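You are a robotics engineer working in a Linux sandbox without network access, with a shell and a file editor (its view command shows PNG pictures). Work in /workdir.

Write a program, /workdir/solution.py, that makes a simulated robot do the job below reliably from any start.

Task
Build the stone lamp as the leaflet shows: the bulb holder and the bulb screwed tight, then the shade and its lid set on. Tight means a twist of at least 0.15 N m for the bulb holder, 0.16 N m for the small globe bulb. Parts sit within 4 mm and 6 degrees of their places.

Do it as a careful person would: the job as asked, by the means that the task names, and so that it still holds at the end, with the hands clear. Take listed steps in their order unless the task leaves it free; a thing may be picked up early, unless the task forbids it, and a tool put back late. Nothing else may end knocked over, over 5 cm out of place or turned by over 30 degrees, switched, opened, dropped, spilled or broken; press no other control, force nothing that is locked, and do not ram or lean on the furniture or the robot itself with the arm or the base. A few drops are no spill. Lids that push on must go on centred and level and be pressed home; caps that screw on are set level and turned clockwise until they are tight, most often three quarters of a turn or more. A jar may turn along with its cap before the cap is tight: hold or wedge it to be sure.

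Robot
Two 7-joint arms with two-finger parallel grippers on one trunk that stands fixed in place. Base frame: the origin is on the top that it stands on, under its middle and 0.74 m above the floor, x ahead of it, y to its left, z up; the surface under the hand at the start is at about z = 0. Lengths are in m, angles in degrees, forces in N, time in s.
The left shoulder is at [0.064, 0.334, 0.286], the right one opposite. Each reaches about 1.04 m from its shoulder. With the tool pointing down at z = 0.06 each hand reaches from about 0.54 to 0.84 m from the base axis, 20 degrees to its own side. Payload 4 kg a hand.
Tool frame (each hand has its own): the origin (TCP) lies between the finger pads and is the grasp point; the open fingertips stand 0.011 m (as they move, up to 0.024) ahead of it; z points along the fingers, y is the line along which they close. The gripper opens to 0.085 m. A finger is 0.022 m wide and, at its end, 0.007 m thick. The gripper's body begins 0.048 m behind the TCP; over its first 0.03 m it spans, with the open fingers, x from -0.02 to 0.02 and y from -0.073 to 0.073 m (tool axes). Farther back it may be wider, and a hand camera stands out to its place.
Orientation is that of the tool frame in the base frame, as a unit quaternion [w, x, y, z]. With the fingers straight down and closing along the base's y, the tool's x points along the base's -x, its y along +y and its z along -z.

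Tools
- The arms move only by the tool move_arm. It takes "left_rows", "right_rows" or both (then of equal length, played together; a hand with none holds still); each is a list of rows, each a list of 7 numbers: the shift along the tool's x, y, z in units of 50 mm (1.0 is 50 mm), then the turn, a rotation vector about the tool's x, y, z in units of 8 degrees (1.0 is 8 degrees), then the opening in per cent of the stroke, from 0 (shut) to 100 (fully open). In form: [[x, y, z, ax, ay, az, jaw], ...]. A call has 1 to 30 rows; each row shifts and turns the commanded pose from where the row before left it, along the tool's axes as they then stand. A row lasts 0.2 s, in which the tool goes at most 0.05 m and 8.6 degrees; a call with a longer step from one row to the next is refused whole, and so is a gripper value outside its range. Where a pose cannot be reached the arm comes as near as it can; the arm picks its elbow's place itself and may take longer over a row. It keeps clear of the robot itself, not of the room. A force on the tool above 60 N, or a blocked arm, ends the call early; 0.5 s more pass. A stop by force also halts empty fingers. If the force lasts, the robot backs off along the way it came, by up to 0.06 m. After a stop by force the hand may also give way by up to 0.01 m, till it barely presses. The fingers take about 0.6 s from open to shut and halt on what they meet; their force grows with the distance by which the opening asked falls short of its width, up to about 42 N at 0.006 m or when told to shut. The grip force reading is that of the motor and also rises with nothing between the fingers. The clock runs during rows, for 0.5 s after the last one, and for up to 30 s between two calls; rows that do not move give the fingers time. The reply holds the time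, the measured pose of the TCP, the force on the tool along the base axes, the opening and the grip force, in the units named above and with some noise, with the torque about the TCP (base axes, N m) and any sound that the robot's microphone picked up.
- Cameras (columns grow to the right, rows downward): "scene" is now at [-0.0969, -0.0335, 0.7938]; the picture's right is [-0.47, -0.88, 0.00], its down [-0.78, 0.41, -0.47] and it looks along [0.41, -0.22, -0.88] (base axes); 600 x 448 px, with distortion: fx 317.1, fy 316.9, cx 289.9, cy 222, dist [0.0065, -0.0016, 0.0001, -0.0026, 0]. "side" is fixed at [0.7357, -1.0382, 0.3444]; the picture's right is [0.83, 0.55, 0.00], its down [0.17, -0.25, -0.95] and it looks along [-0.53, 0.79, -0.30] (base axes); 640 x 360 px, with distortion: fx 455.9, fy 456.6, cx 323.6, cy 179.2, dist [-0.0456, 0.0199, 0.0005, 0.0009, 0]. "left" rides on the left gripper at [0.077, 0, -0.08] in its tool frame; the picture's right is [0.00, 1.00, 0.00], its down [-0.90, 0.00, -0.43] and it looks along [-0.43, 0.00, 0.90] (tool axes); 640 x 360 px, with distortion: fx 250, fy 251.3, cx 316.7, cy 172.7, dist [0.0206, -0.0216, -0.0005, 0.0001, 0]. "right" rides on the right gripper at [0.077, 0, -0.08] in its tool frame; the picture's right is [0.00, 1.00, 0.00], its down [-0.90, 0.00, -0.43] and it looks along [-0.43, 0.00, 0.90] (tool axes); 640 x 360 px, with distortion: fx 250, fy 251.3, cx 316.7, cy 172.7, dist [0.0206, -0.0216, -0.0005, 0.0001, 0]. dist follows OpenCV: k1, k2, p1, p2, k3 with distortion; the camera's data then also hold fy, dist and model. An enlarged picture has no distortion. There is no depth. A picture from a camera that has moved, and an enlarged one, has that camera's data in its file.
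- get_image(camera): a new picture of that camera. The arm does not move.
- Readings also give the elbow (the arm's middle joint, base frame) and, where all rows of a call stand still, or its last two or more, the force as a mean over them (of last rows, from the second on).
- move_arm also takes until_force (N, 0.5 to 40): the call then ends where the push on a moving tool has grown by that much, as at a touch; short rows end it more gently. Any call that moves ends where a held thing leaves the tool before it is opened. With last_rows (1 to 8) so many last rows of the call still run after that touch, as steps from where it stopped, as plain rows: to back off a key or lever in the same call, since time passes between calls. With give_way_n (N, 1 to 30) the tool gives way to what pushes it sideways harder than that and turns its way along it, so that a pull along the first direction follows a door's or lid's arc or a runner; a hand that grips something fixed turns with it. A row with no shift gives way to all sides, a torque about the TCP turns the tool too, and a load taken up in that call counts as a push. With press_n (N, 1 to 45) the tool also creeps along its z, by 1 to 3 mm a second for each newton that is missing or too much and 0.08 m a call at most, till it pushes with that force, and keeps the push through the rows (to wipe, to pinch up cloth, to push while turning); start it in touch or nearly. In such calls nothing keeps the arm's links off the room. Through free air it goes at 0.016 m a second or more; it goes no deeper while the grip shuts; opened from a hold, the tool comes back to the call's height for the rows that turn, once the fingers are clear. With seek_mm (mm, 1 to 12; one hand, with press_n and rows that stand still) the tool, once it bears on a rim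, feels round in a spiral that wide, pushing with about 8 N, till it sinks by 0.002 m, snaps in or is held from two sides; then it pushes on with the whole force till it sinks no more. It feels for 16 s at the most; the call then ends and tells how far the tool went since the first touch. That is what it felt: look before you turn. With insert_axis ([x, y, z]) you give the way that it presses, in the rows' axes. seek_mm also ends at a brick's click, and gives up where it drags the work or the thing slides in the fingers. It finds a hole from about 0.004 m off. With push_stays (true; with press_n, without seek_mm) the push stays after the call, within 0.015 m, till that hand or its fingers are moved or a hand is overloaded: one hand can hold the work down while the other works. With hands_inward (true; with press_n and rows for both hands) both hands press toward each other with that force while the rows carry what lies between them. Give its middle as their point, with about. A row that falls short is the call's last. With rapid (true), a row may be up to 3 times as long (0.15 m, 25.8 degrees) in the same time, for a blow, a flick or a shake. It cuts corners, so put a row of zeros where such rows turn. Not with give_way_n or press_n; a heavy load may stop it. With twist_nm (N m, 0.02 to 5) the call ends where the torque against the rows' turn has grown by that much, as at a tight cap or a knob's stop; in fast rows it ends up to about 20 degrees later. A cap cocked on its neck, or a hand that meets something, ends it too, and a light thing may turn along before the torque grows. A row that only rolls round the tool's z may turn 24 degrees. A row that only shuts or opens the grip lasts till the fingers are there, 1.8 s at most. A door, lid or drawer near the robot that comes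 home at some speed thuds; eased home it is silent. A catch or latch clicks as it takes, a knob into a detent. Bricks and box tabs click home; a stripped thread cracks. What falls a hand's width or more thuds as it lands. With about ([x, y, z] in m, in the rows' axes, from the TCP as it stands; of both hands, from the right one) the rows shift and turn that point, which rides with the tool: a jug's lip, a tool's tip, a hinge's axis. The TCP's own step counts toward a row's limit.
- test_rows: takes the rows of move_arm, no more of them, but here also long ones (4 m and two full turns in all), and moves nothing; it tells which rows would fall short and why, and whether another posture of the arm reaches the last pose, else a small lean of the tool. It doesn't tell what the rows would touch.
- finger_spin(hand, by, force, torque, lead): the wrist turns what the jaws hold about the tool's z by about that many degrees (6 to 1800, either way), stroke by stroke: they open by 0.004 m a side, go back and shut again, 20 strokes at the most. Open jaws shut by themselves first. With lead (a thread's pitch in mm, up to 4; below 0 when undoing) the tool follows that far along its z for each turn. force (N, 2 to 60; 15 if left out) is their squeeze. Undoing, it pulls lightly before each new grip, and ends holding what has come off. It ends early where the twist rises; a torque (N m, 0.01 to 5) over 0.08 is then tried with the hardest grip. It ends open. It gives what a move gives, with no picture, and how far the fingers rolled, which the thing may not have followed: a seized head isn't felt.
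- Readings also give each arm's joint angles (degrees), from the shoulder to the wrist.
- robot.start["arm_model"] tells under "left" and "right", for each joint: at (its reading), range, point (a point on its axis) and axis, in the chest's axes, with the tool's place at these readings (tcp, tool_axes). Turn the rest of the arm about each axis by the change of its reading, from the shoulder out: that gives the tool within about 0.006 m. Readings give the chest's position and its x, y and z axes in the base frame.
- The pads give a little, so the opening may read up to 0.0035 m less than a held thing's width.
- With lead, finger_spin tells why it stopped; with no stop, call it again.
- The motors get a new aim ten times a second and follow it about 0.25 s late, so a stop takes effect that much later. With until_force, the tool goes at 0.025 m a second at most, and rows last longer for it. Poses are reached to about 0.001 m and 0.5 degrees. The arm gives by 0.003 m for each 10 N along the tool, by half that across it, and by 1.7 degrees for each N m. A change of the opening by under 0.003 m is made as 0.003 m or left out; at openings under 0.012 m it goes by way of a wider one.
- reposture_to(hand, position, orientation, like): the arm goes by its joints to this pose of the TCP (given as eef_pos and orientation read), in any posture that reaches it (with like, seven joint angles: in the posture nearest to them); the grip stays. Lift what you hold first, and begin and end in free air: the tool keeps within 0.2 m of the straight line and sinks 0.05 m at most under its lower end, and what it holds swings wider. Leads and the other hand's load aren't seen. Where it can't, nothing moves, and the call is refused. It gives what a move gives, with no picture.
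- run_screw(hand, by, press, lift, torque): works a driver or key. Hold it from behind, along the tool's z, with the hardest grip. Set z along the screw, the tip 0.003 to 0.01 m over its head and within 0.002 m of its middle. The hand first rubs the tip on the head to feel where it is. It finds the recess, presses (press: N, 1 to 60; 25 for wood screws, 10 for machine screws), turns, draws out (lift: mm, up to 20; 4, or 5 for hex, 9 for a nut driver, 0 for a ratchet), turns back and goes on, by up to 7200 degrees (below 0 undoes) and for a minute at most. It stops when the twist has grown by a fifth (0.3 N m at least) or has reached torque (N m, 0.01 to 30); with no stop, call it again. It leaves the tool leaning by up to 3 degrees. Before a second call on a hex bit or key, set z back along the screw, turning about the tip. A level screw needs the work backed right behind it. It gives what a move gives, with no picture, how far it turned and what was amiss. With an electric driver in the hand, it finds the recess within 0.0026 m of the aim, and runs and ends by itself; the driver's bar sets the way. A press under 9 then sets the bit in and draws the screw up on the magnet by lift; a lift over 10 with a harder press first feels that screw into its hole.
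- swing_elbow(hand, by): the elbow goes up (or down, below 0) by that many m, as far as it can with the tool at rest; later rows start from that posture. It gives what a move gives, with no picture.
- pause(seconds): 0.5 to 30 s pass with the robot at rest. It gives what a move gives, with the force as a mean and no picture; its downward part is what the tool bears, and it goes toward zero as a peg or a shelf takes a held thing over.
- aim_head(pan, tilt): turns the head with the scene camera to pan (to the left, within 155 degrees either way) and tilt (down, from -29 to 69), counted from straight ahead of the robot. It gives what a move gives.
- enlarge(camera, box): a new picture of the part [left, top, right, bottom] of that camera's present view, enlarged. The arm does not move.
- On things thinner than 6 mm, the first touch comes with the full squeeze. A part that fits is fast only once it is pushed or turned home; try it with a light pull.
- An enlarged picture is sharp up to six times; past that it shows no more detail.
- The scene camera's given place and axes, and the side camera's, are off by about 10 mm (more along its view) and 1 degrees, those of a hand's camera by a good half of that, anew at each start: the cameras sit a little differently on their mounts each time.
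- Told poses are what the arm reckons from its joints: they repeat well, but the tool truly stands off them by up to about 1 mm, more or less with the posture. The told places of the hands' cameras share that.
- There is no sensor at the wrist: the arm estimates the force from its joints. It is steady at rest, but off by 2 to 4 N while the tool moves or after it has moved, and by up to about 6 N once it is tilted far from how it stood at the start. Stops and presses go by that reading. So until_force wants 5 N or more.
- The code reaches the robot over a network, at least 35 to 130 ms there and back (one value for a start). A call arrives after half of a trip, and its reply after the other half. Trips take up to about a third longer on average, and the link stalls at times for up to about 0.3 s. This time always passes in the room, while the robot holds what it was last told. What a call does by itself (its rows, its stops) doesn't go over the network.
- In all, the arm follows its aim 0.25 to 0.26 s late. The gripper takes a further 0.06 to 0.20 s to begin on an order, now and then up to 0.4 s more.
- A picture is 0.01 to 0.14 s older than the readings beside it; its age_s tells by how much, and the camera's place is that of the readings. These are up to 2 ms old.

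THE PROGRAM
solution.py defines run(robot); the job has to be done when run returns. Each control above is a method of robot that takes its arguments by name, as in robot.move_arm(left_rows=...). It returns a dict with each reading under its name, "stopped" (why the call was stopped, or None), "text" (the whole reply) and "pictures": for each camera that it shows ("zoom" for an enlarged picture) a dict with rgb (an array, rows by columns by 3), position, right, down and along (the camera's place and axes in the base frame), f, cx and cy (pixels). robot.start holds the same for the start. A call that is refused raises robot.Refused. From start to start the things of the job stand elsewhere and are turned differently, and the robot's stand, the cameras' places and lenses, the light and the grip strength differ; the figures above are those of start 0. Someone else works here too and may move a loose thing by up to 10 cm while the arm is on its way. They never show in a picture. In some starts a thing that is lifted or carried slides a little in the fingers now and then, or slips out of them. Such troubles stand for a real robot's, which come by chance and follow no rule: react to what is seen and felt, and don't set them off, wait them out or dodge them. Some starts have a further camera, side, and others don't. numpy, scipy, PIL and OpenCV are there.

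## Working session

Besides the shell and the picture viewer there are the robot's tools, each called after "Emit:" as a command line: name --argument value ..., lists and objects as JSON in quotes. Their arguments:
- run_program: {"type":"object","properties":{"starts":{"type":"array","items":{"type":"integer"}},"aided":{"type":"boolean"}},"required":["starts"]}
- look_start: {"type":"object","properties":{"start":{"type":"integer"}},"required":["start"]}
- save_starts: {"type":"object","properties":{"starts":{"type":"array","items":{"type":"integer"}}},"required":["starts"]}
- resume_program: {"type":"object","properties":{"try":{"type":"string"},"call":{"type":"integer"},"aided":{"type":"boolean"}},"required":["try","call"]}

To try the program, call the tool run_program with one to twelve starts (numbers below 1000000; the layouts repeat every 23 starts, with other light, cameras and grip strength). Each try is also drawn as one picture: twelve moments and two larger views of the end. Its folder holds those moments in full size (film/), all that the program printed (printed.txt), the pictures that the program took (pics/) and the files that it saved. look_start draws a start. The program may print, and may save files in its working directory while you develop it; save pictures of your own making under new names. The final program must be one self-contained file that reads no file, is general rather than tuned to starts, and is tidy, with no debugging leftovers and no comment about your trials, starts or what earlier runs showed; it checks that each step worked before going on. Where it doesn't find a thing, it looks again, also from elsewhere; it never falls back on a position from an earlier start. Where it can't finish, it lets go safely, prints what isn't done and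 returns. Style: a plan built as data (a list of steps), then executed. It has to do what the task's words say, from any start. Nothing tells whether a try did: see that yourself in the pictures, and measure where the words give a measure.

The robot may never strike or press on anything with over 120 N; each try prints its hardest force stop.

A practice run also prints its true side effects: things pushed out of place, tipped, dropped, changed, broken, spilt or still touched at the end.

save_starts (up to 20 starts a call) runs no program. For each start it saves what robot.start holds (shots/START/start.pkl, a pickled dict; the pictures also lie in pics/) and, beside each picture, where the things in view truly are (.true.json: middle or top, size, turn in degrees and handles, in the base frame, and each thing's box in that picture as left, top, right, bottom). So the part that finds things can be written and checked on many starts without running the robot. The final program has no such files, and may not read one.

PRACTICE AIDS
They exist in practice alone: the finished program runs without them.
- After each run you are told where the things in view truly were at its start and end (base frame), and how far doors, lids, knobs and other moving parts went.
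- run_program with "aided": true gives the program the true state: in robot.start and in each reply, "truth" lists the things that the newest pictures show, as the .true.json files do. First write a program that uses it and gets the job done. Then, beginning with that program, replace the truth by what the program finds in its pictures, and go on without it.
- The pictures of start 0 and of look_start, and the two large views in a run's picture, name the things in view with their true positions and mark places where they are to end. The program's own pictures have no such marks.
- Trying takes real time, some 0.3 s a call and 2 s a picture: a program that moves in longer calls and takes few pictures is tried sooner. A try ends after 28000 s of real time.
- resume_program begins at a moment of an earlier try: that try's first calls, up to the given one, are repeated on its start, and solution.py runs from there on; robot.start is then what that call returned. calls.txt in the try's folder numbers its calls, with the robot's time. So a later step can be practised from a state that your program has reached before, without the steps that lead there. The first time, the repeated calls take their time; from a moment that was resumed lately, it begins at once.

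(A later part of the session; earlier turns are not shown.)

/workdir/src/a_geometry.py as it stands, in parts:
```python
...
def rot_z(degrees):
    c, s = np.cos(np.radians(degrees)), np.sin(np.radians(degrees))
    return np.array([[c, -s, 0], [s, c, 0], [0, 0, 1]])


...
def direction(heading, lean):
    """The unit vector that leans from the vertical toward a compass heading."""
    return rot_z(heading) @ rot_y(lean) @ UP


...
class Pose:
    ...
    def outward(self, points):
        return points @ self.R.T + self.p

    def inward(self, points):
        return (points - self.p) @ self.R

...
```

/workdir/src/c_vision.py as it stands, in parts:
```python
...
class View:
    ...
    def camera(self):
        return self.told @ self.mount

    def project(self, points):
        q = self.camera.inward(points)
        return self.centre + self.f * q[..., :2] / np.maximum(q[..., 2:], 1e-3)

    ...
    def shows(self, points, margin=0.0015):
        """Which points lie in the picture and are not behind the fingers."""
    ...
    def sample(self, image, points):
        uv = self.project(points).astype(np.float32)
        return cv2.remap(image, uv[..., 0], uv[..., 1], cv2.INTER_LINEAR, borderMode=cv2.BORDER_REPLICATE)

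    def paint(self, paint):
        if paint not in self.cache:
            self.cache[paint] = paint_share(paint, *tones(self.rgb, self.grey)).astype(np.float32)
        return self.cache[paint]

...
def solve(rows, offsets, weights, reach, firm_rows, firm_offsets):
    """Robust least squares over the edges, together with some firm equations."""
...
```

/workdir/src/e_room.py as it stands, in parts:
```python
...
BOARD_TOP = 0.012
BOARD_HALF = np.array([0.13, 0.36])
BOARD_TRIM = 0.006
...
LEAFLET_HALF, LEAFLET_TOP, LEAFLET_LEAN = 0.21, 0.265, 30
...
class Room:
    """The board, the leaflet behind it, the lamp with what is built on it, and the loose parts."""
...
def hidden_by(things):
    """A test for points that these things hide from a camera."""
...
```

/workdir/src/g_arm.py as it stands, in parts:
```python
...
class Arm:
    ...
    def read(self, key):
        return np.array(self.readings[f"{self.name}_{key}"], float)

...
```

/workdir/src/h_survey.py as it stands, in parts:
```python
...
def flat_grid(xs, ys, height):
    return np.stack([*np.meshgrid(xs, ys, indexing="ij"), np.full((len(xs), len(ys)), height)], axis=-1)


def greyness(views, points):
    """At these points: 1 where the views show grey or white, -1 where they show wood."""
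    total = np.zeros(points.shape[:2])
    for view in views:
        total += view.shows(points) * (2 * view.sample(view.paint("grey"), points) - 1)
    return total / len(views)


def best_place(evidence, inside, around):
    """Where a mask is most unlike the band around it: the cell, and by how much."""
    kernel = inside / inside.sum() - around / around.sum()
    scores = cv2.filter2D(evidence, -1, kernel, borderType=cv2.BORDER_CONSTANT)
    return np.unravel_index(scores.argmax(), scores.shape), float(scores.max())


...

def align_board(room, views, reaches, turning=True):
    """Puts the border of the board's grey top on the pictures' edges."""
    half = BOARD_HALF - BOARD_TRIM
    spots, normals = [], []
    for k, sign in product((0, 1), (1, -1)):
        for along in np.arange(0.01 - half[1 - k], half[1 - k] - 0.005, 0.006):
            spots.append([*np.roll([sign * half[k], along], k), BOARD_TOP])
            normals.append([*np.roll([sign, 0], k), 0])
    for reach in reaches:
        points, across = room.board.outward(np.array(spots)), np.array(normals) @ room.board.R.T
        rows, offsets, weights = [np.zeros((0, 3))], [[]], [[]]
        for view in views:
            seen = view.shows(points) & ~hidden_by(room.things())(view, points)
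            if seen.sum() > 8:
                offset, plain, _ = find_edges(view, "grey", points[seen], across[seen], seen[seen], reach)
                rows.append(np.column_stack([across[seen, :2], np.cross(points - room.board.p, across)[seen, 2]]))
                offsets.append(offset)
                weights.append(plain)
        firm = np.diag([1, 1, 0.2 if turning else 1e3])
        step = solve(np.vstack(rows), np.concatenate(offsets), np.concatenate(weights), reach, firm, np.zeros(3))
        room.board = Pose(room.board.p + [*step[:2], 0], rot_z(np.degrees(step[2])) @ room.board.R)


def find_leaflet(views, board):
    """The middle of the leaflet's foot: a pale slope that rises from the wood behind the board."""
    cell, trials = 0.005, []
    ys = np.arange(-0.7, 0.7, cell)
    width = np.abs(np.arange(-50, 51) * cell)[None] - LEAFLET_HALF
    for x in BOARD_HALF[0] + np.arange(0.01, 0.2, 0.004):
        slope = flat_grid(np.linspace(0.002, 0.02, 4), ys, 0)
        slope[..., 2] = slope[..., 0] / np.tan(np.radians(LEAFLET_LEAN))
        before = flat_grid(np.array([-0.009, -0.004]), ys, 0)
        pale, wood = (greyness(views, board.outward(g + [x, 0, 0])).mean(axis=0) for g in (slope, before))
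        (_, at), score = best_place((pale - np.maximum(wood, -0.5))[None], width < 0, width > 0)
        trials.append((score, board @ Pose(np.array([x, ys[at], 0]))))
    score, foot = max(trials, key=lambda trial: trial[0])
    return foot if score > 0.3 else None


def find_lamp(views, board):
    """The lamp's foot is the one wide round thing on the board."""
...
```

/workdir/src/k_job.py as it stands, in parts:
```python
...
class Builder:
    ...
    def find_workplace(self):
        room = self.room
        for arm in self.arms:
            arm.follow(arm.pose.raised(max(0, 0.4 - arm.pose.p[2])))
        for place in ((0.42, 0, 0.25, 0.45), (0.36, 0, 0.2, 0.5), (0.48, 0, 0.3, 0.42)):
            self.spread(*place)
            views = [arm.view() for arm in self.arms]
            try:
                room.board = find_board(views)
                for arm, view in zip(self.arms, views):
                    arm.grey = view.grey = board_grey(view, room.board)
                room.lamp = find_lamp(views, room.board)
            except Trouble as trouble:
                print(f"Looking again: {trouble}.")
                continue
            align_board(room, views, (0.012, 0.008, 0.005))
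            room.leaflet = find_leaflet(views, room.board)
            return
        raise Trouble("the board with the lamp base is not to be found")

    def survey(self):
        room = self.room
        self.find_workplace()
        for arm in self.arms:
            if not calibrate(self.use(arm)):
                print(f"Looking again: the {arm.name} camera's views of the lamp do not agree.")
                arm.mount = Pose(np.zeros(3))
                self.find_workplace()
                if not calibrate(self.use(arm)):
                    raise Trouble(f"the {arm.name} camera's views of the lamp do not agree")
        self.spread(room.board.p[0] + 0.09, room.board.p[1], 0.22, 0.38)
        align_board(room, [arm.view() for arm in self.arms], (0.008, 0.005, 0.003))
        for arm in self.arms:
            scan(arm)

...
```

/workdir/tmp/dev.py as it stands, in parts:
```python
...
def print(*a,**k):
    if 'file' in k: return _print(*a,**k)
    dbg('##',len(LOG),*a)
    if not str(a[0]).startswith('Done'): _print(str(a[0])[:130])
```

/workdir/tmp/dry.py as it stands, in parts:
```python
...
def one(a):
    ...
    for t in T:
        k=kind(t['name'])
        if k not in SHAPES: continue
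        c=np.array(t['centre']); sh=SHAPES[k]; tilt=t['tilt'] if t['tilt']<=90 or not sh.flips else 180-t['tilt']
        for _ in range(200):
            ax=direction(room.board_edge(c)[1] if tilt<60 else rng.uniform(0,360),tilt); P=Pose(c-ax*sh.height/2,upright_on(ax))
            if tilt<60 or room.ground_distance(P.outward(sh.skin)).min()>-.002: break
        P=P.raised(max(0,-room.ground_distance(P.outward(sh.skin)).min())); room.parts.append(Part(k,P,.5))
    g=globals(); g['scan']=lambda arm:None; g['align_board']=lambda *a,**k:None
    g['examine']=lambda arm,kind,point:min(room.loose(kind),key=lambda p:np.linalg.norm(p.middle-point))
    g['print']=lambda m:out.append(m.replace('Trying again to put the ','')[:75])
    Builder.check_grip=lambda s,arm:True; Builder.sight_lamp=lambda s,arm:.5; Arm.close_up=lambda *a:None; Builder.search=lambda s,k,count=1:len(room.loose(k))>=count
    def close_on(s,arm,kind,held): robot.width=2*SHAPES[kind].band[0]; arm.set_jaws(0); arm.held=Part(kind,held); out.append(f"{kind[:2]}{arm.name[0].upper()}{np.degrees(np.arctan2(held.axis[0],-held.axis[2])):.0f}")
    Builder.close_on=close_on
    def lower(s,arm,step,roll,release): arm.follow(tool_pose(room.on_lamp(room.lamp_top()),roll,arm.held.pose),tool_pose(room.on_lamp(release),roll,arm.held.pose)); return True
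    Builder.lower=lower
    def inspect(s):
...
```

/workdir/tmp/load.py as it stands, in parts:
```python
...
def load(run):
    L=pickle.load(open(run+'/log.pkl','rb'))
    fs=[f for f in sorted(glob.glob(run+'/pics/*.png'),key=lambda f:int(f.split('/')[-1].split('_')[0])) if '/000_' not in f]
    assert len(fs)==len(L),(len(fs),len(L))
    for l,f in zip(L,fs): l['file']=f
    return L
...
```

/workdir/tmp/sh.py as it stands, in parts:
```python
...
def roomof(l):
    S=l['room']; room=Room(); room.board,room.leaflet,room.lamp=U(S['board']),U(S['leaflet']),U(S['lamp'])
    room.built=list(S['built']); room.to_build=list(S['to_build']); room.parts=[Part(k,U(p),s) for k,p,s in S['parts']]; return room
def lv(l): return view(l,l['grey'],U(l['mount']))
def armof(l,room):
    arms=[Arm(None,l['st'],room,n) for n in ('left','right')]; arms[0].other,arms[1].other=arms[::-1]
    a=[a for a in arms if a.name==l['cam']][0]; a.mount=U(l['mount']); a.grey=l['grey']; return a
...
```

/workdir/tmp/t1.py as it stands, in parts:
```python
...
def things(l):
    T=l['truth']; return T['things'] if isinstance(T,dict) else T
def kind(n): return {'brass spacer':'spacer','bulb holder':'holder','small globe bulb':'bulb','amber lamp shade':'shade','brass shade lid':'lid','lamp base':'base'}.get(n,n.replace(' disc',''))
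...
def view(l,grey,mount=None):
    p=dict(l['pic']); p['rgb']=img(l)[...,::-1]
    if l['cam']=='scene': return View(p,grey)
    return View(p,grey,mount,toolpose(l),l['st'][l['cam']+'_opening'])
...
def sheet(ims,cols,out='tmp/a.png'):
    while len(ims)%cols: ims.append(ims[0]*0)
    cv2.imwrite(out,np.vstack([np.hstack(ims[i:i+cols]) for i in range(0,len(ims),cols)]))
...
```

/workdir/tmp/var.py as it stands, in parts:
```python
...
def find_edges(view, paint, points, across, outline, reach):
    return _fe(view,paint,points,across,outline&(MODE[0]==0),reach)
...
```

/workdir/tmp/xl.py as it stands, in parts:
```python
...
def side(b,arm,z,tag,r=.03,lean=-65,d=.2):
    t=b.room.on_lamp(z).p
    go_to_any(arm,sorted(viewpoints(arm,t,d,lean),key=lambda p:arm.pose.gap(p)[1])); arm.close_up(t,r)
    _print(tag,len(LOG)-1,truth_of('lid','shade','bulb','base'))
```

```bash
cd /workdir && sed -n '/^11 holder/,/^13 shade/p' runs/034_start15/dbg.txt | cut -c1-420; echo; sed -n '/^11 holder/,/^13 shade/p' runs/034_start9/dbg.txt | grep -E "^ -?0|spin"| cut -c1-300; head -c 600 runs/034_start9/calls.txt
```

```text
11 holder left pic 121 at [213.8, -130.7, 30.1] tilt 0 score 0.86 lean 0.0 slant 0 cost 0.16 slack 28 err [-0.2, 1.3, 0.1] tilt 0/0
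   grip pic 122  open 27.8 moved [-1.0, -0.9, -0.3] lean 1.1 err [-0.9, 0.9, 0.2] tilt 1/1
   lamp pic 123 moved [-0.4, 2.5] score 0.55 err [-0.9, 1.0]
   ! left move_arm ['until_force'] 668.5 stopped in row 5 (left hand): the force on the tool changed by as much  [245.4, 85.4, 205.7] 
   release z 156.2 F [ 1.   0.3 -1.8]
   inspect pic 124 seated ['m0.58 off1.2 dz-1.0 tilt0.4']
## 125 Done: put the holder on.
   lamp pic 125 moved [0.9, 0.2] score 0.39 err [-0.0, 1.1]
   ! left finger_spin ['hand', 'by', 'force', 'torque', 'lead'] 820.8 the twist at the wrist rose to the torque asked for  [245.5, 85.3, 199.9] 63.0
 -0.10 -0.02 0.12 0.18 0.10 0.12 0.11 0.25 0.17 0.23 0.18 0.20 0.13 0.20 0.13 0.13   ! left finger_spin ['hand', 'by', 'force', 'torque', 'lead'] 1071.0 the twist at the wrist rose to the torque asked for  [247.4, 84.7, 200.3] 155.0
 -0.08 -0.13 0.19 0.24 0.04 0.17 0.09 0.15 0.18 0.22 0.19 0.23 0.15 0.11 0.24 0.06   lamp pic 126 moved [2.4, -1.0] score 0.39 err [-1.6, 1.2]
   inspect pic 127 seated ['m0.50 off1.8 dz-1.1 tilt0.2']
## 128 Done: screw the holder tight.
12 bulb left pic 133 at [398.6, -10.1, 27.0] tilt 79 score 0.42 lean -60.0 slant 22 cost 0.44 slack 22 err [1.6, 0.9, 2.0] tilt 79/75
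   lamp pic 134 moved [0.6, -0.0] score 0.35 err [-0.9, 1.1]
   grip pic 135  open 32.9 moved [-0.2, -0.7, -2.2] lean -52.9 err [5.8, 4.1, 2.5] tilt 8/5
   lamp pic 136 moved [1.2, 0.9] score 0.47 err [0.3, 2.0]
   grip pic 137  open 32.9 moved [-2.0, -0.5, 5.0] lean -55.9 err [-0.2, 1.4, 2.0] tilt 3/2
   lamp pic 138 moved [0.8, 0.1] score 0.45 err [1.0, 2.1]
   grip pic 139  open 32.9 moved [0.2, 0.5, -0.0] lean -56.4 err [-0.3, 1.5, 1.6] tilt 0/1
   lamp pic 140 moved [0.1, 0.4] score 0.44 err [1.1, 2.5]
   ! left move_arm ['until_force'] 1342.8 stopped in row 6 (left hand): the force on the tool changed by as much  [260.6, 91.0, 242.5] 
   release z 180.4 F [-6.6  1.9  7.5]
   inspect pic 141 seated ['m0.37 off2.3 dz2.0 tilt0.6']
## 142 Done: put the bulb on.
   lamp pic 142 moved [-2.8, 0.0] score 0.59 err [-0.7, 1.5]
   ! left finger_spin ['hand', 'by', 'force', 'torque', 'lead'] 1466.8 the twist at the wrist rose to the torque asked for  [248.0, 85.1, 240.9] 330.0
 -0.19 -0.19 0.04 0.02 0.03 0.11 0.09 0.11 0.19 0.09 -0.01 0.13 0.21 0.16 0.15 0.24   lamp pic 143 moved [1.7, -1.6] score 0.64 err [0.0, 0.9]
   inspect pic 144 seated ['m0.36 off0.8 dz0.8 tilt1.2']
## 145 Done: screw the bulb tight.
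13 shade left pic 146 at [246.5, -341.5, 44.4] tilt 13 score 0.55 lean 15.0 slant 7 cost 0.3 slack 24 err [-0.5, 1.5, -0.6] tilt 13/13

   ! right finger_spin ['hand', 'by', 'force', 'torque', 'lead'] 797.3 the twist at the wrist rose to the torque asked for  [244.8, 284.9, 201.3] 47.0
 -0.04 -0.11 0.05## 130 Trying again to screw the holder tight: the right hand does not reach a pose it needs.
   ! right finger_spin ['hand', 'by', 'force', 'torque', 'lead'] 861.4 the twist at the wrist rose to the torque asked for  [245.8, 286.7, 204.8] 2.0
 -0.15 -0.03 -0.00 0.00 0.12 0.16 0.19 0.21 0.14 0.09 0.01 0.27 0.15 0.13 0.20 0.10   ! right finger_spin ['hand', 'by', 'force', 'torque', 'lead'] 1070.0 the twist at the wrist rose to the torque asked for  [245.8, 287.3, 199.4] 
 -0.15 -0.22 0.43 0.37   lamp pic 133 moved [0.1, 1.3] score 0.35 err [0.0, -0.3]
   ! left finger_spin ['hand', 'by', 'force', 'torque', 'lead'] 1290.2 the twist at the wrist rose to the torque asked for  [246.0, 285.9, 240.7] 340.0
 -0.03 -0.07 0.50 0.56   lamp pic 142 moved [0.2, -1.0] score 0.63 err [-0.3, 0.4]
1 0.8 s move_arm
2 2.0 s move_arm
3 7.8 s move_arm
4 13.5 s move_arm
5 13.6 s enlarge
6 13.7 s enlarge
7 16.0 s move_arm
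8 19.6 s move_arm
9 19.7 s enlarge
10 20.0 s enlarge
11 20.1 s enlarge
12 22.2 s move_arm
13 22.3 s enlarge
14 22.5 s enlarge
15 22.7 s enlarge
16 26.7 s move_arm
17 26.9 s enlarge
18 27.1 s enlarge
19 27.2 s enlarge
20 30.1 s move_arm
21 30.2 s enlarge
22 30.4 s enlarge
23 30.5 s enlarge
24 32.7 s move_arm
25 32.8 s enlarge
26 33.0 s enlarge
27 33.1 s enlarge
28 37.1 s move_arm
29 37.2 s enlarge
30 37.4 s enlarge
31 37.5 s enlarge
32 37.6 s enlarge
33 46.1 s move_arm
34 52.
```

```bash
cd /workdir && cat > tmp/t39.py <<'E'
exec(open('tmp/sh.py').read().split("if __name__")[0])
import glob
for r in sorted(glob.glob('runs/'+sys.argv[1]+'*')):
    L=load(r); last={}; o=''
    for i,l in enumerate(L):
        if l['tag'][:2] not in ('11','12','13'): continue
        for t in things(l) or []:
            k=kind(t['name'])
            if k in('base','holder','bulb','green stone') and np.hypot(*(np.array(t['centre'][:2])-l['room']['lamp'][0][:2]))<.01 and t['centre'][2]<.225:
                v=(t['yaw'],t['foot_top_z'][0])
                if last.get(k)!=v: o+=f" {i}{k[:2]}{v[0]:.0f}"+(f"@{v[1]*1e3:.0f}" if k in('holder','bulb') else ''); last[k]=v
    print(r[5:],o)
E
python3 tmp/t39.py 03[24]; for r in runs/034_*; do echo $r; grep -E "^ -?0\.[0-9]" $r/dbg.txt | sed -e 's/  .*//' ; done;  grep -h "grip pic" runs/034_start15/dbg.txt | head -0; python3 - <<'E'
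import pickle,glob
for r in sorted(glob.glob('/workdir/runs/03[24]_start*')):
    L=pickle.load(open(r+'/log.pkl','rb')); print(r[-11:],sorted({(l['cam'][0],round(l['st'][l['cam']+'_gripper_force'])) for l in L if l['by'][0]=='check_grip'}))
E
```

```text
032_start16  123gr-81 125ba-90 127ho19@168 129gr-82 129ho-108@163 129ba-91 149bu34@191 151gr-83 151ho-109@163 151bu34@184 159ho-108@163
032_start17 
032_start3  130gr-89 130ba-90 134ho73@168 136gr-91 136ho-50@163 136ba-91 156bu80@191 158gr-92 158ho-52@163 158bu79@184 158ba-93
032_start6  154gr-158 156ba-90 158gr-157 158ho166@168 158ba-89 160gr-159 160ho39@163 160ba-91 174bu11@191 176gr-160 176ho38@163 176bu-5@184
032_start7 
032_start8  126gr29 128ba-90 130ho-83@168 132gr26 132ho137@163 132ba-92 139gr27 139bu41@191 141gr26 141bu40@184
034_start12 
034_start15  120gr-113 122ba-90 124ho-146@168 126gr-118 126ho86@163 126ba-94 141ho87@163 141bu33@191 143gr-119 143ho85@163 143bu33@184 143ba-95
034_start17  128gr47 130ba-90 132gr48 132ho-143@168 132ba-89 134gr46 134ho57@163 134ba-91 143ho58@163 143bu-21@191 145ho57@163 145bu-20@184 151gr45 151bu-21@184 151ba-92
034_start19  117gr4 119ba-90 121ho165@168 123gr2 123ho42@163 123ba-92 134ho43@163 134bu71@191 134ba-91 136gr1 136ho42@163 136bu75@184 136ba-92
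034_start22 
034_start5  118gr-79 120ba-90 122ho-34@168 124gr-80 124ho-152@163 124ba-91 131bu-94@191 133gr-81 133ho-157@163 133bu-112@184
034_start7  121gr53 123ba-90 125ho36@168 127gr49 127ho-102@163 127ba-94 134bu-90@191 136gr44 136ho-106@163 136bu-107@184 136ba-99
034_start9  124gr-132 126ba-90 128ho-164@168 130ho121@163 133gr-134 133ho73@163 133ba-92 140bu-88@191 142gr-135 142ho72@163 142bu-88@184 142ba-93
runs/034_start12
runs/034_start15
 -0.10 -0.02 0.12 0.18 0.10 0.12 0.11 0.25 0.17 0.23 0.18 0.20 0.13 0.20 0.13 0.13
 -0.08 -0.13 0.19 0.24 0.04 0.17 0.09 0.15 0.18 0.22 0.19 0.23 0.15 0.11 0.24 0.06
 -0.19 -0.19 0.04 0.02 0.03 0.11 0.09 0.11 0.19 0.09 -0.01 0.13 0.21 0.16 0.15 0.24
runs/034_start17
 -0.01 0.05 0.27
 0.28 0.26 0.16 0.34 0.32 0.38 0.29 0.42 0.27 0.39 0.44
 0.00 0.12 0.47 0.50
runs/034_start19
 0.01 0.09 0.37 0.19 0.21 0.28 0.37 0.24 0.31 0.33 0.20 0.33 0.30 0.41 0.36 0.37
 0.05 0.02 0.42 0.37 0.37 0.45 0.43
runs/034_start22
runs/034_start5
 0.01 -0.05 0.33 0.28 0.19 0.22 0.34 0.50
 -0.07 0.05 0.44 0.72
runs/034_start7
 -0.01 -0.05 0.48 0.52
 -0.12 -0.08 0.41 0.55
runs/034_start9
 -0.04 -0.11 0.05## 130 Trying again to screw the holder tight: the right hand does not reach a pose it needs.
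 -0.15 -0.03 -0.00 0.00 0.12 0.16 0.19 0.21 0.14 0.09 0.01 0.27 0.15 0.13 0.20 0.10
 -0.15 -0.22 0.43 0.37
 -0.03 -0.07 0.50 0.56
032_start16 [('l', 43), ('l', 44), ('r', 44)]
032_start17 [('l', 24), ('l', 25), ('r', 24), ('r', 25)]
/032_start3 [('l', 28), ('l', 29), ('r', 28), ('r', 29)]
/032_start6 [('l', 32), ('l', 33), ('l', 34), ('r', 32), ('r', 33)]
/032_start7 [('l', 41), ('l', 42), ('r', 42)]
/032_start8 [('l', 25), ('l', 26), ('r', 26)]
034_start12 [('l', 33), ('l', 34), ('r', 34)]
034_start15 [('l', 20), ('l', 21), ('l', 22), ('r', 20), ('r', 21)]
034_start17 [('l', 25), ('r', 24), ('r', 25)]
034_start19 [('l', 20), ('l', 21), ('r', 20), ('r', 21)]
034_start22 [('l', 27), ('l', 28), ('r', 28)]
/034_start5 [('l', 36), ('l', 37), ('r', 36), ('r', 37)]
/034_start7 [('l', 41), ('l', 42), ('r', 41), ('r', 42)]
/034_start9 [('l', 41), ('l', 42), ('r', 41), ('r', 42)]
```

```bash
cd /workdir && cat > tmp/t40.py <<'E'
exec(open('tmp/sh.py').read().split("if __name__")[0])
L=load('runs/'+sys.argv[1])
for i in map(int,sys.argv[2:]):
    l=L[i]; h=l['cam']; a=armof(l,roomof(l)); print(i,l['by'],l['st']['t'],h,l['st'][h+'_eef_pos'],l['st'][h+'_joint angles'],(a.signs*a.solve(a.pose)).round(),l['st'][h+'_contact_force'],'other',l['st'][a.other.name+'_eef_pos'])
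E
python3 tmp/t40.py 034_start15 101 103 104 105 106 107; python3 tmp/t40.py 034_start9 129 130; awk '$2>505 && $2<560' runs/034_start15/calls.txt | head -0; grep -A4 "purple stone on: the right" runs/034_start15/dbg.txt | cut -c1-200; awk '$2>795 && $2<830' runs/034_start9/calls.txt | awk '{printf "%s:%s ",$1,$2}'
```

```text
101 ['inspect', 'put', 'run'] 511.4 right [0.2265, 0.0651, 0.2437] [58.0, 10.1, -18.3, 112.4, 19.6, 42.2, 136.5] [ 74.   9.  -0. 113.  14.  41. 142.] [0.9, 1.5, -0.1] other [0.3265, 0.4681, 0.3804]
103 ['examine', 'aim', 'fetch'] 521.3 right [0.344, 0.2203, 0.0891] [88.7, 71.4, 46.7, 41.3, -13.7, 88.5, -108.0] [  76.   68.   -0.   40.   27.   91. -125.] [-1.1, 1.9, 0.4] other [0.3265, 0.4681, 0.3804]
104 ['scan', 'put', 'run'] 528.5 right [0.3522, 0.2099, 0.1205] [88.9, 68.2, 48.0, 43.6, -13.4, 88.9, -105.5] [  75.   64.   -0.   42.   27.   91. -124.] [-0.1, 0.3, -0.1] other [0.3266, 0.4681, 0.3804]
105 ['scan', 'aim', 'fetch'] 530.8 right [0.3331, 0.2019, 0.0877] [100.8, 59.4, 45.7, 75.3, -7.3, 54.4, -84.3] [  79.   53.   -0.   74.   37.   61. -115.] [-0.3, 0.6, -0.4] other [0.3265, 0.4681, 0.3803]
106 ['examine', 'aim', 'fetch'] 530.8 right [0.3331, 0.2019, 0.0877] [100.8, 59.4, 45.7, 75.3, -7.3, 54.4, -84.3] [  79.   53.   -0.   74.   37.   61. -115.] [-0.3, 0.6, -0.4] other [0.3265, 0.4681, 0.3803]
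107 ['check_grip', 'line_up', 'bring_on'] 545.4 right [0.2054, 0.1069, 0.2205] [114.5, 39.8, 43.9, 84.2, 4.1, 74.4, -107.3] [  89.   35.   -0.   83.   28.   80. -129.] [1.7, 2.4, -0.3] other [0.3265, 0.4681, 0.3804]
129 ['sight_lamp', 'grip_from_above', 'turn_home'] 656.6 right [0.2442, 0.2851, 0.2651] [65.0, 54.7, -33.9, 32.3, 27.3, 97.5, -7.7] [73. 52. -0. 33.  0. 95.  2.] [0.0, -2.0, 0.6] other [0.1573, 0.6716, 0.3814]
130 ['sight_lamp', 'relocate_lamp', 'screw'] 829.8 right [0.2539, 0.2799, 0.3346] [67.2, 51.9, -1.9, 20.8, -8.7, 105.7, -101.0] [  68.   52.   -0.   21.  -10.  106. -101.] [-0.9, -0.5, 0.5] other [0.1573, 0.6715, 0.3815]
## 104 Trying again to put the purple stone on: the right hand does not reach a pose it needs.
8 purple stone right pic 106 at [368.8, 193.0, 18.5] tilt 0 score 0.59 lean 32.0 slant 32 cost 0.63 slack 43 err [-0.2, -1.0, -0.5] tilt 0/0
   grip pic 107  open 42.2 moved [0.2, 0.8, 0.7] lean 35.2 err [0.1, -0.8, -0.6] tilt 3/1
   lamp pic 108 moved [0.3, -0.0] score 0.44 err [0.3, -1.3]
   ! right move_arm ['until_force'] 551.4 stopped in row 6 (right hand): the force on the tool changed by as muc  [239.4, 87.7, 189.1] 
401:797.3 402:798.6 403:799.4 404:800.2 405:801.0 406:801.9 407:802.7 408:803.6 409:804.5 410:805.2 411:806.1 412:806.9 413:807.7 414:808.5 415:809.3 416:810.1 417:811.5 418:812.3 419:813.1 420:814.2 421:815.6 422:816.4 423:817.2 424:818.2 425:819.0 426:819.8 427:820.7 428:821.7 429:822.5 430:823.3 431:824.1 432:825.1 433:826.5 434:829.8 435:829.9 
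```

```bash
cd /workdir && cat > tmp/t41.py <<'E'
exec(open('tmp/sh.py').read().split("if __name__")[0])
ims=[]
for r in ('034_start12','034_start17','034_start19'):
    L=load('runs/'+r); room=roomof(L[5]); V=[view(l,L[5+[l2['cam'] for l2 in L[5:]].index(l['cam'])]['grey']) for l in L[:2]]
    grid=room.board.outward(flat_grid(np.arange(.1,.22,.001)[::-1],np.arange(-.1,.5,.001)[::-1],0)); x0=room.board.inward(room.leaflet.p)[0]
    grid[...,2]=np.maximum(0,room.board.inward(grid)[...,0]-x0)/np.tan(np.radians(30))
    for v in V:
        m=v.shows(grid)[...,None]
        ims.append(np.hstack([v.sample(v.rgb,grid)[...,::-1]*m]+[np.repeat(v.sample(v.paint(p),grid)[...,None],3,2)*255*m for p in('grey','white')]).astype('u1'))
sheet(ims,1)
E
python3 tmp/t41.py
```

```text
(no output)
```

View /workdir/tmp/a.png

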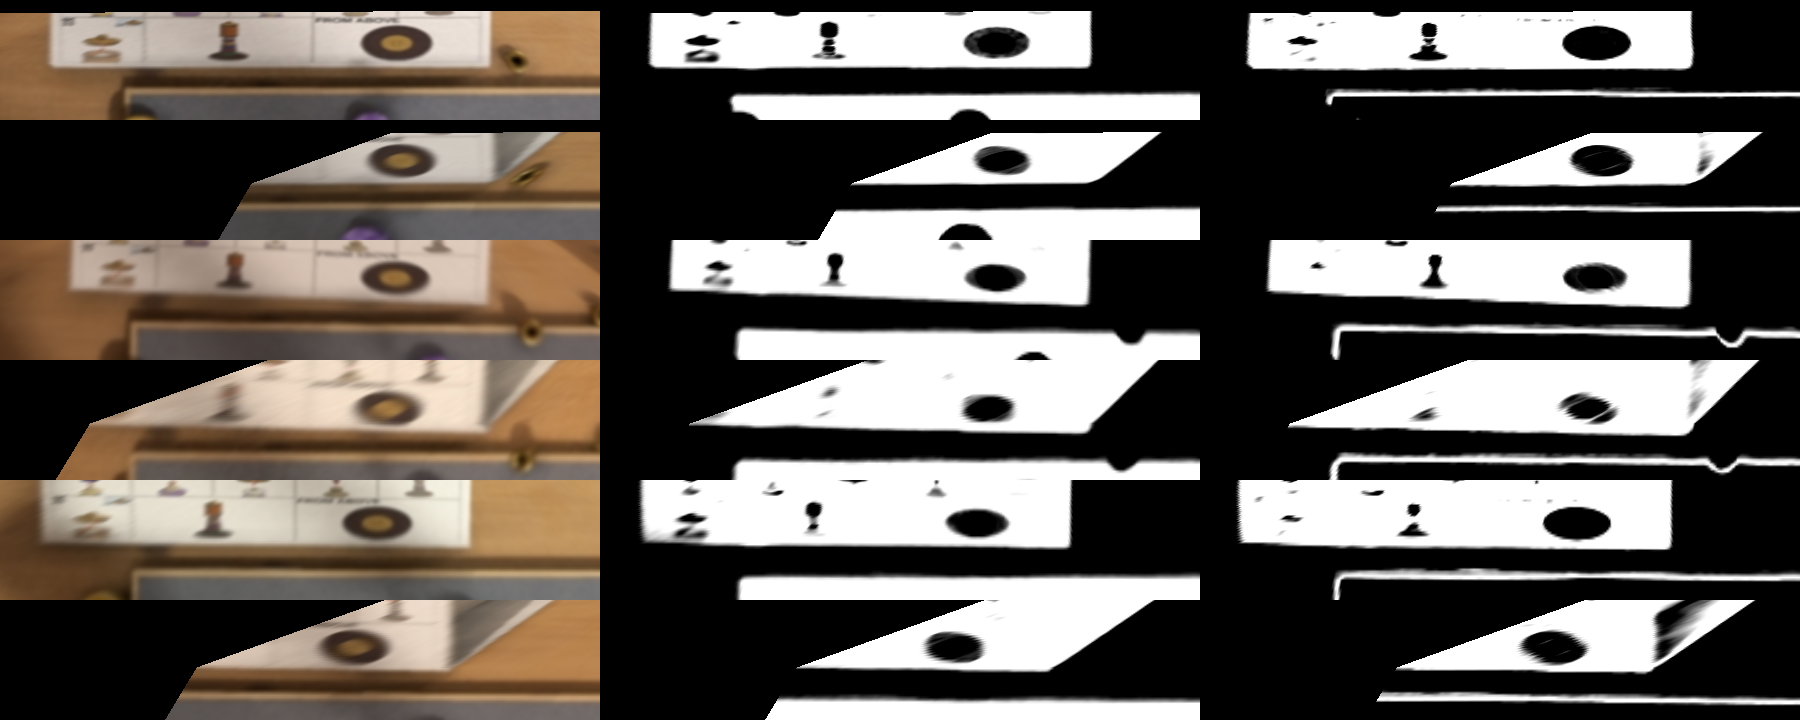

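```bash
cd /workdir && cp -r src tmp/src_034 && python3 - <<'E'
s=open('src/h_survey.py').read()
old=s[s.index('def greyness('):s.index('def best_place(')]
new='''def greyness(views, points):
    """At these points: 1 where the views show grey or white, -1 where they show wood."""
    seen = np.array([view.shows(points) for view in views])
    grey = np.array([2 * view.sample(view.paint("grey"), points) - 1 for view in views])
    return (seen * grey).sum(axis=0) / np.maximum(seen.sum(axis=0), 1)


'''
s=s.replace(old,new)
old=s[s.index('def align_board('):s.index('def find_leaflet(')]
new='''def align_border(pose, sides, things, views, reaches, turning):
    """Slides a grey or white face over the table till its sides (start, end, way out) lie on
    the pictures' edges."""
    spots = [np.linspace(start, end, int(np.linalg.norm(np.subtract(end, start)) / 0.005))[1:-1] for start, end, _ in sides]
    normals = np.repeat([side[2] for side in sides], list(map(len, spots)), axis=0)
    for reach in reaches:
        points, across = pose.outward(np.vstack(spots)), normals @ pose.R.T
        rows, offsets, weights = [np.zeros((0, 3))], [[]], [[]]
        for view in views:
            seen = view.shows(points) & ~hidden_by(things)(view, points)
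            if seen.sum() > 8:
                offset, plain, _ = find_edges(view, "grey", points[seen], across[seen], seen[seen], reach)
                rows.append(np.column_stack([across[seen, :2], np.cross(points - pose.p, across)[seen, 2]]))
                offsets.append(offset)
                weights.append(plain)
        firm = np.diag([1, 1, 0.2 if turning else 1e3])
        step = solve(np.vstack(rows), np.concatenate(offsets), np.concatenate(weights), reach, firm, np.zeros(3))
        pose = Pose(pose.p + [*step[:2], 0], rot_z(np.degrees(step[2])) @ pose.R)
    return pose


def align_fixtures(room, views, reaches, turning=True):
    """Corrects the places of the board and the leaflet."""
    (x, y), z = BOARD_HALF - BOARD_TRIM, BOARD_TOP
    sides = [((s * x, -y, z), (s * x, y, z), (s, 0, 0)) for s in (1, -1)]
    sides += [((-x, s * y, z), (x, s * y, z), (0, s, 0)) for s in (1, -1)]
    room.board = align_border(room.board, sides, room.things(), views, reaches, turning)
    if room.leaflet is not None:
        y, up = LEAFLET_HALF, 0.12 * direction(0, LEAFLET_LEAN)
        sides = [((0, -y, 0), (0, y, 0), (-1, 0, 0))] + [((0, s * y, 0), up + [0, s * y, 0], (0, s, 0)) for s in (1, -1)]
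        room.leaflet = align_border(room.leaflet, sides, room.things(), views, reaches, turning)


'''
s=s.replace(old,new)
s=s.replace("slope = flat_grid(np.linspace(0.002, 0.02, 4), ys, 0)","slope = flat_grid(np.linspace(0.002, 0.011, 4), ys, 0)")
open('src/h_survey.py','w').write(s)
s=open('src/k_job.py').read()
s=s.replace('''            align_board(room, views, (0.012, 0.008, 0.005))
            room.leaflet = find_leaflet(views, room.board)
''','''            room.leaflet = None
            align_fixtures(room, views, (0.012, 0.008, 0.005))
            room.leaflet = find_leaflet(views, room.board)
''')
s=s.replace("align_board(room, [arm.view() for arm in self.arms], (0.008, 0.005, 0.003))","align_fixtures(room, [arm.view() for arm in self.arms], (0.02, 0.012, 0.008, 0.005, 0.003))")
s=s.replace("align_board(","align_fixtures(")
open('src/k_job.py','w').write(s)
s=open('tmp/dry.py').read(); open('tmp/dry.py','w').write(s.replace("align_board","align_fixtures"))
E
cat > tmp/t42.py <<'E'
exec(open('tmp/sh.py').read().split("if __name__")[0])
import glob,multiprocessing as mp
def one(r):
    L=load(r); T=[t for l in L for t in things(l) or [] if 'leaflet' in t['name']]; r0=roomof(L[5])
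    V=[view(l,L[5+[l2['cam'] for l2 in L[5:]].index(l['cam'])]['grey']) for l in L[:2]]
    room=Room(); room.board=r0.board; room.lamp=find_lamp(V,room.board); room.leaflet=find_leaflet(V,room.board); c=np.array(T[0]['centre'][:2])-[.0965,0]
    f=lambda: f" {np.round((room.leaflet.p[:2]-c)*1e3).astype(int).tolist()}"
    o=r[5:]+f" lamp {np.round((room.lamp.p-roomof(L[2]).lamp.p)[:2]*1e3)}"+f()
    S=[i for i,l in enumerate(L) if l['by'][0]=='survey']; room.lamp=roomof(L[S[0]]).lamp
    align_fixtures(room,[lv(L[i]) for i in S],(0.02, 0.012, 0.008, 0.005, 0.003)); o+=f()+f" yaw {np.degrees(room.leaflet.R[1,0]):.1f} board {np.round(room.board.p[:2]*1e3,1)} |"
    E=[]
    for l in L:
        if l['by'][:2]==['scan','aim']:
            q=roomof(l); room.parts,room.built=q.parts,q.built; align_fixtures(room,[lv(l)],(.005,.003),False); E.append((room.leaflet.p[:2]-c)*1e3)
    return o+f" {np.min(E,0).round(1)} {np.max(E,0).round(1)}"
with mp.Pool(2) as P:
    for o in P.map(one,sorted(glob.glob('runs/03[24]_start*'))): print(o)
E
OMP_NUM_THREADS=1 python3 tmp/t42.py
```

```text
032_start16 lamp [ 0. -2.] [3, 6] [2, -2] yaw 0.4 board [ 282.9 -247.1] | [ 0.7 -3.2] [ 5.2 -1.6]
032_start17 lamp [-0.  2.] [-4, -13] [-3, 5] yaw -1.8 board [279.2  53. ] | [-6.4 -2.2] [1.2 1.1]
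032_start3 lamp [-2. -2.] [6, -1] [0, -1] yaw 0.1 board [283.1  48.9] | [ 0.5 -5.8] [ 4.6 -1.4]
032_start6 lamp [-1. -0.] [0, -6] [-2, 0] yaw -0.4 board [280.9  -1. ] | [-4.1 -4.8] [3.8 1.9]
032_start7 lamp [2. 1.] [-2, -2] [0, -5] yaw 0.2 board [ 280.9 -247.9] | [-0.1 -7.2] [ 3.1 -3.5]
032_start8 lamp [1. 2.] [0, -5] [-1, -2] yaw 0.2 board [ 279.8 -249.2] | [ 0.2 -2. ] [3.  0.8]
034_start12 lamp [-1. -1.] [1, 8] [0, -1] yaw -0.1 board [380.4 148.5] | [ 2.  -6.5] [ 4.3 -1.6]
034_start15 lamp [-1. -3.] [0, 11] [-1, -1] yaw -0.1 board [281.8  50.6] | [ 0.5 -5. ] [3.6 0.1]
034_start17 lamp [-0.  2.] [-4, -23] [-1, -26] yaw -0.9 board [280.3  52.9] | [ -3.  -26.3] [  2.4 -25.7]
034_start19 lamp [-1. -1.] [8, 0] [1, 0] yaw -0.6 board [281.6 149.7] | [ 1.7 -2.9] [3.8 2.5]
034_start22 lamp [ 0. -1.] [-1, 6] [0, -3] yaw -0.1 board [381.  153.7] | [-2.9 -3.1] [ 3.9 -0.3]
034_start5 lamp [-1.  0.] [1, -5] [-1, -2] yaw 0.0 board [ 380.7 -248.8] | [ 0.7 -3.6] [2.9 3.3]
034_start7 lamp [2. 1.] [-2, -3] [-1, -4] yaw 0.2 board [ 280.7 -248.3] | [-0.5 -4.4] [1.8 0. ]
034_start9 lamp [-0.  1.] [6, 11] [0, 3] yaw -0.1 board [280.9 250.6] | [0.5 3. ] [4.6 5.8]
```

```bash
cd /workdir && cat > tmp/t43.py <<'E'
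exec(open('tmp/sh.py').read().split("if __name__")[0])
ims=[]
for r,c,yaw,I in (('034_start12',(.5305,.37),0,None),('034_start22',(.5305,.37),0,None),('034_start17',(.4345,.27),-1,'s')):
    L=load('runs/'+r); P=Pose(np.array([*c,0]),rot_z(yaw)); corner=P.outward(np.array([0,-.21,0]))
    I=[i for i,l in enumerate(L) if l['by'][0]=='survey'] if I else sorted([i for i,l in enumerate(L) if l['by'][:2]==['scan','aim'] and lv(l).shows(corner+[0,0,.03])],key=lambda i:np.linalg.norm(lv(L[i]).camera.p-corner))[:2]
    for i in I:
        v=lv(L[i]); im=cv2.resize(np.clip(v.rgb[...,::-1],0,255).astype('u1'),None,fx=3,fy=3)
        pts=np.vstack([np.linspace([0,-.21,0],[0,.21,0],43),np.linspace([0,-.21,0],[.153,-.21,.265],31),np.linspace([0,.21,0],[.153,.21,.265],31)])
        for q in v.project(P.outward(pts)): cv2.circle(im,tuple(np.clip(q*3+1,-9999,9999).astype(int).tolist()),3,(0,0,255),-1)
        u,w=(v.project(corner)*3).astype(int); u=np.clip(u,320,1600); w=np.clip(w-60,200,880); ims.append(im[w-200:w+200,u-320:u+320]); print(r,i,v.camera.p.round(2))
sheet(ims,3)
E
python3 tmp/t43.py
```

```text
034_start12 106 [0.45 0.28 0.2 ]
034_start12 81 [0.37 0.06 0.21]
034_start22 77 [0.58 0.05 0.15]
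034_start22 73 [0.5  0.09 0.18]
034_start17 40 [0.44 0.27 0.46]
034_start17 41 [ 0.45 -0.16  0.47]
```

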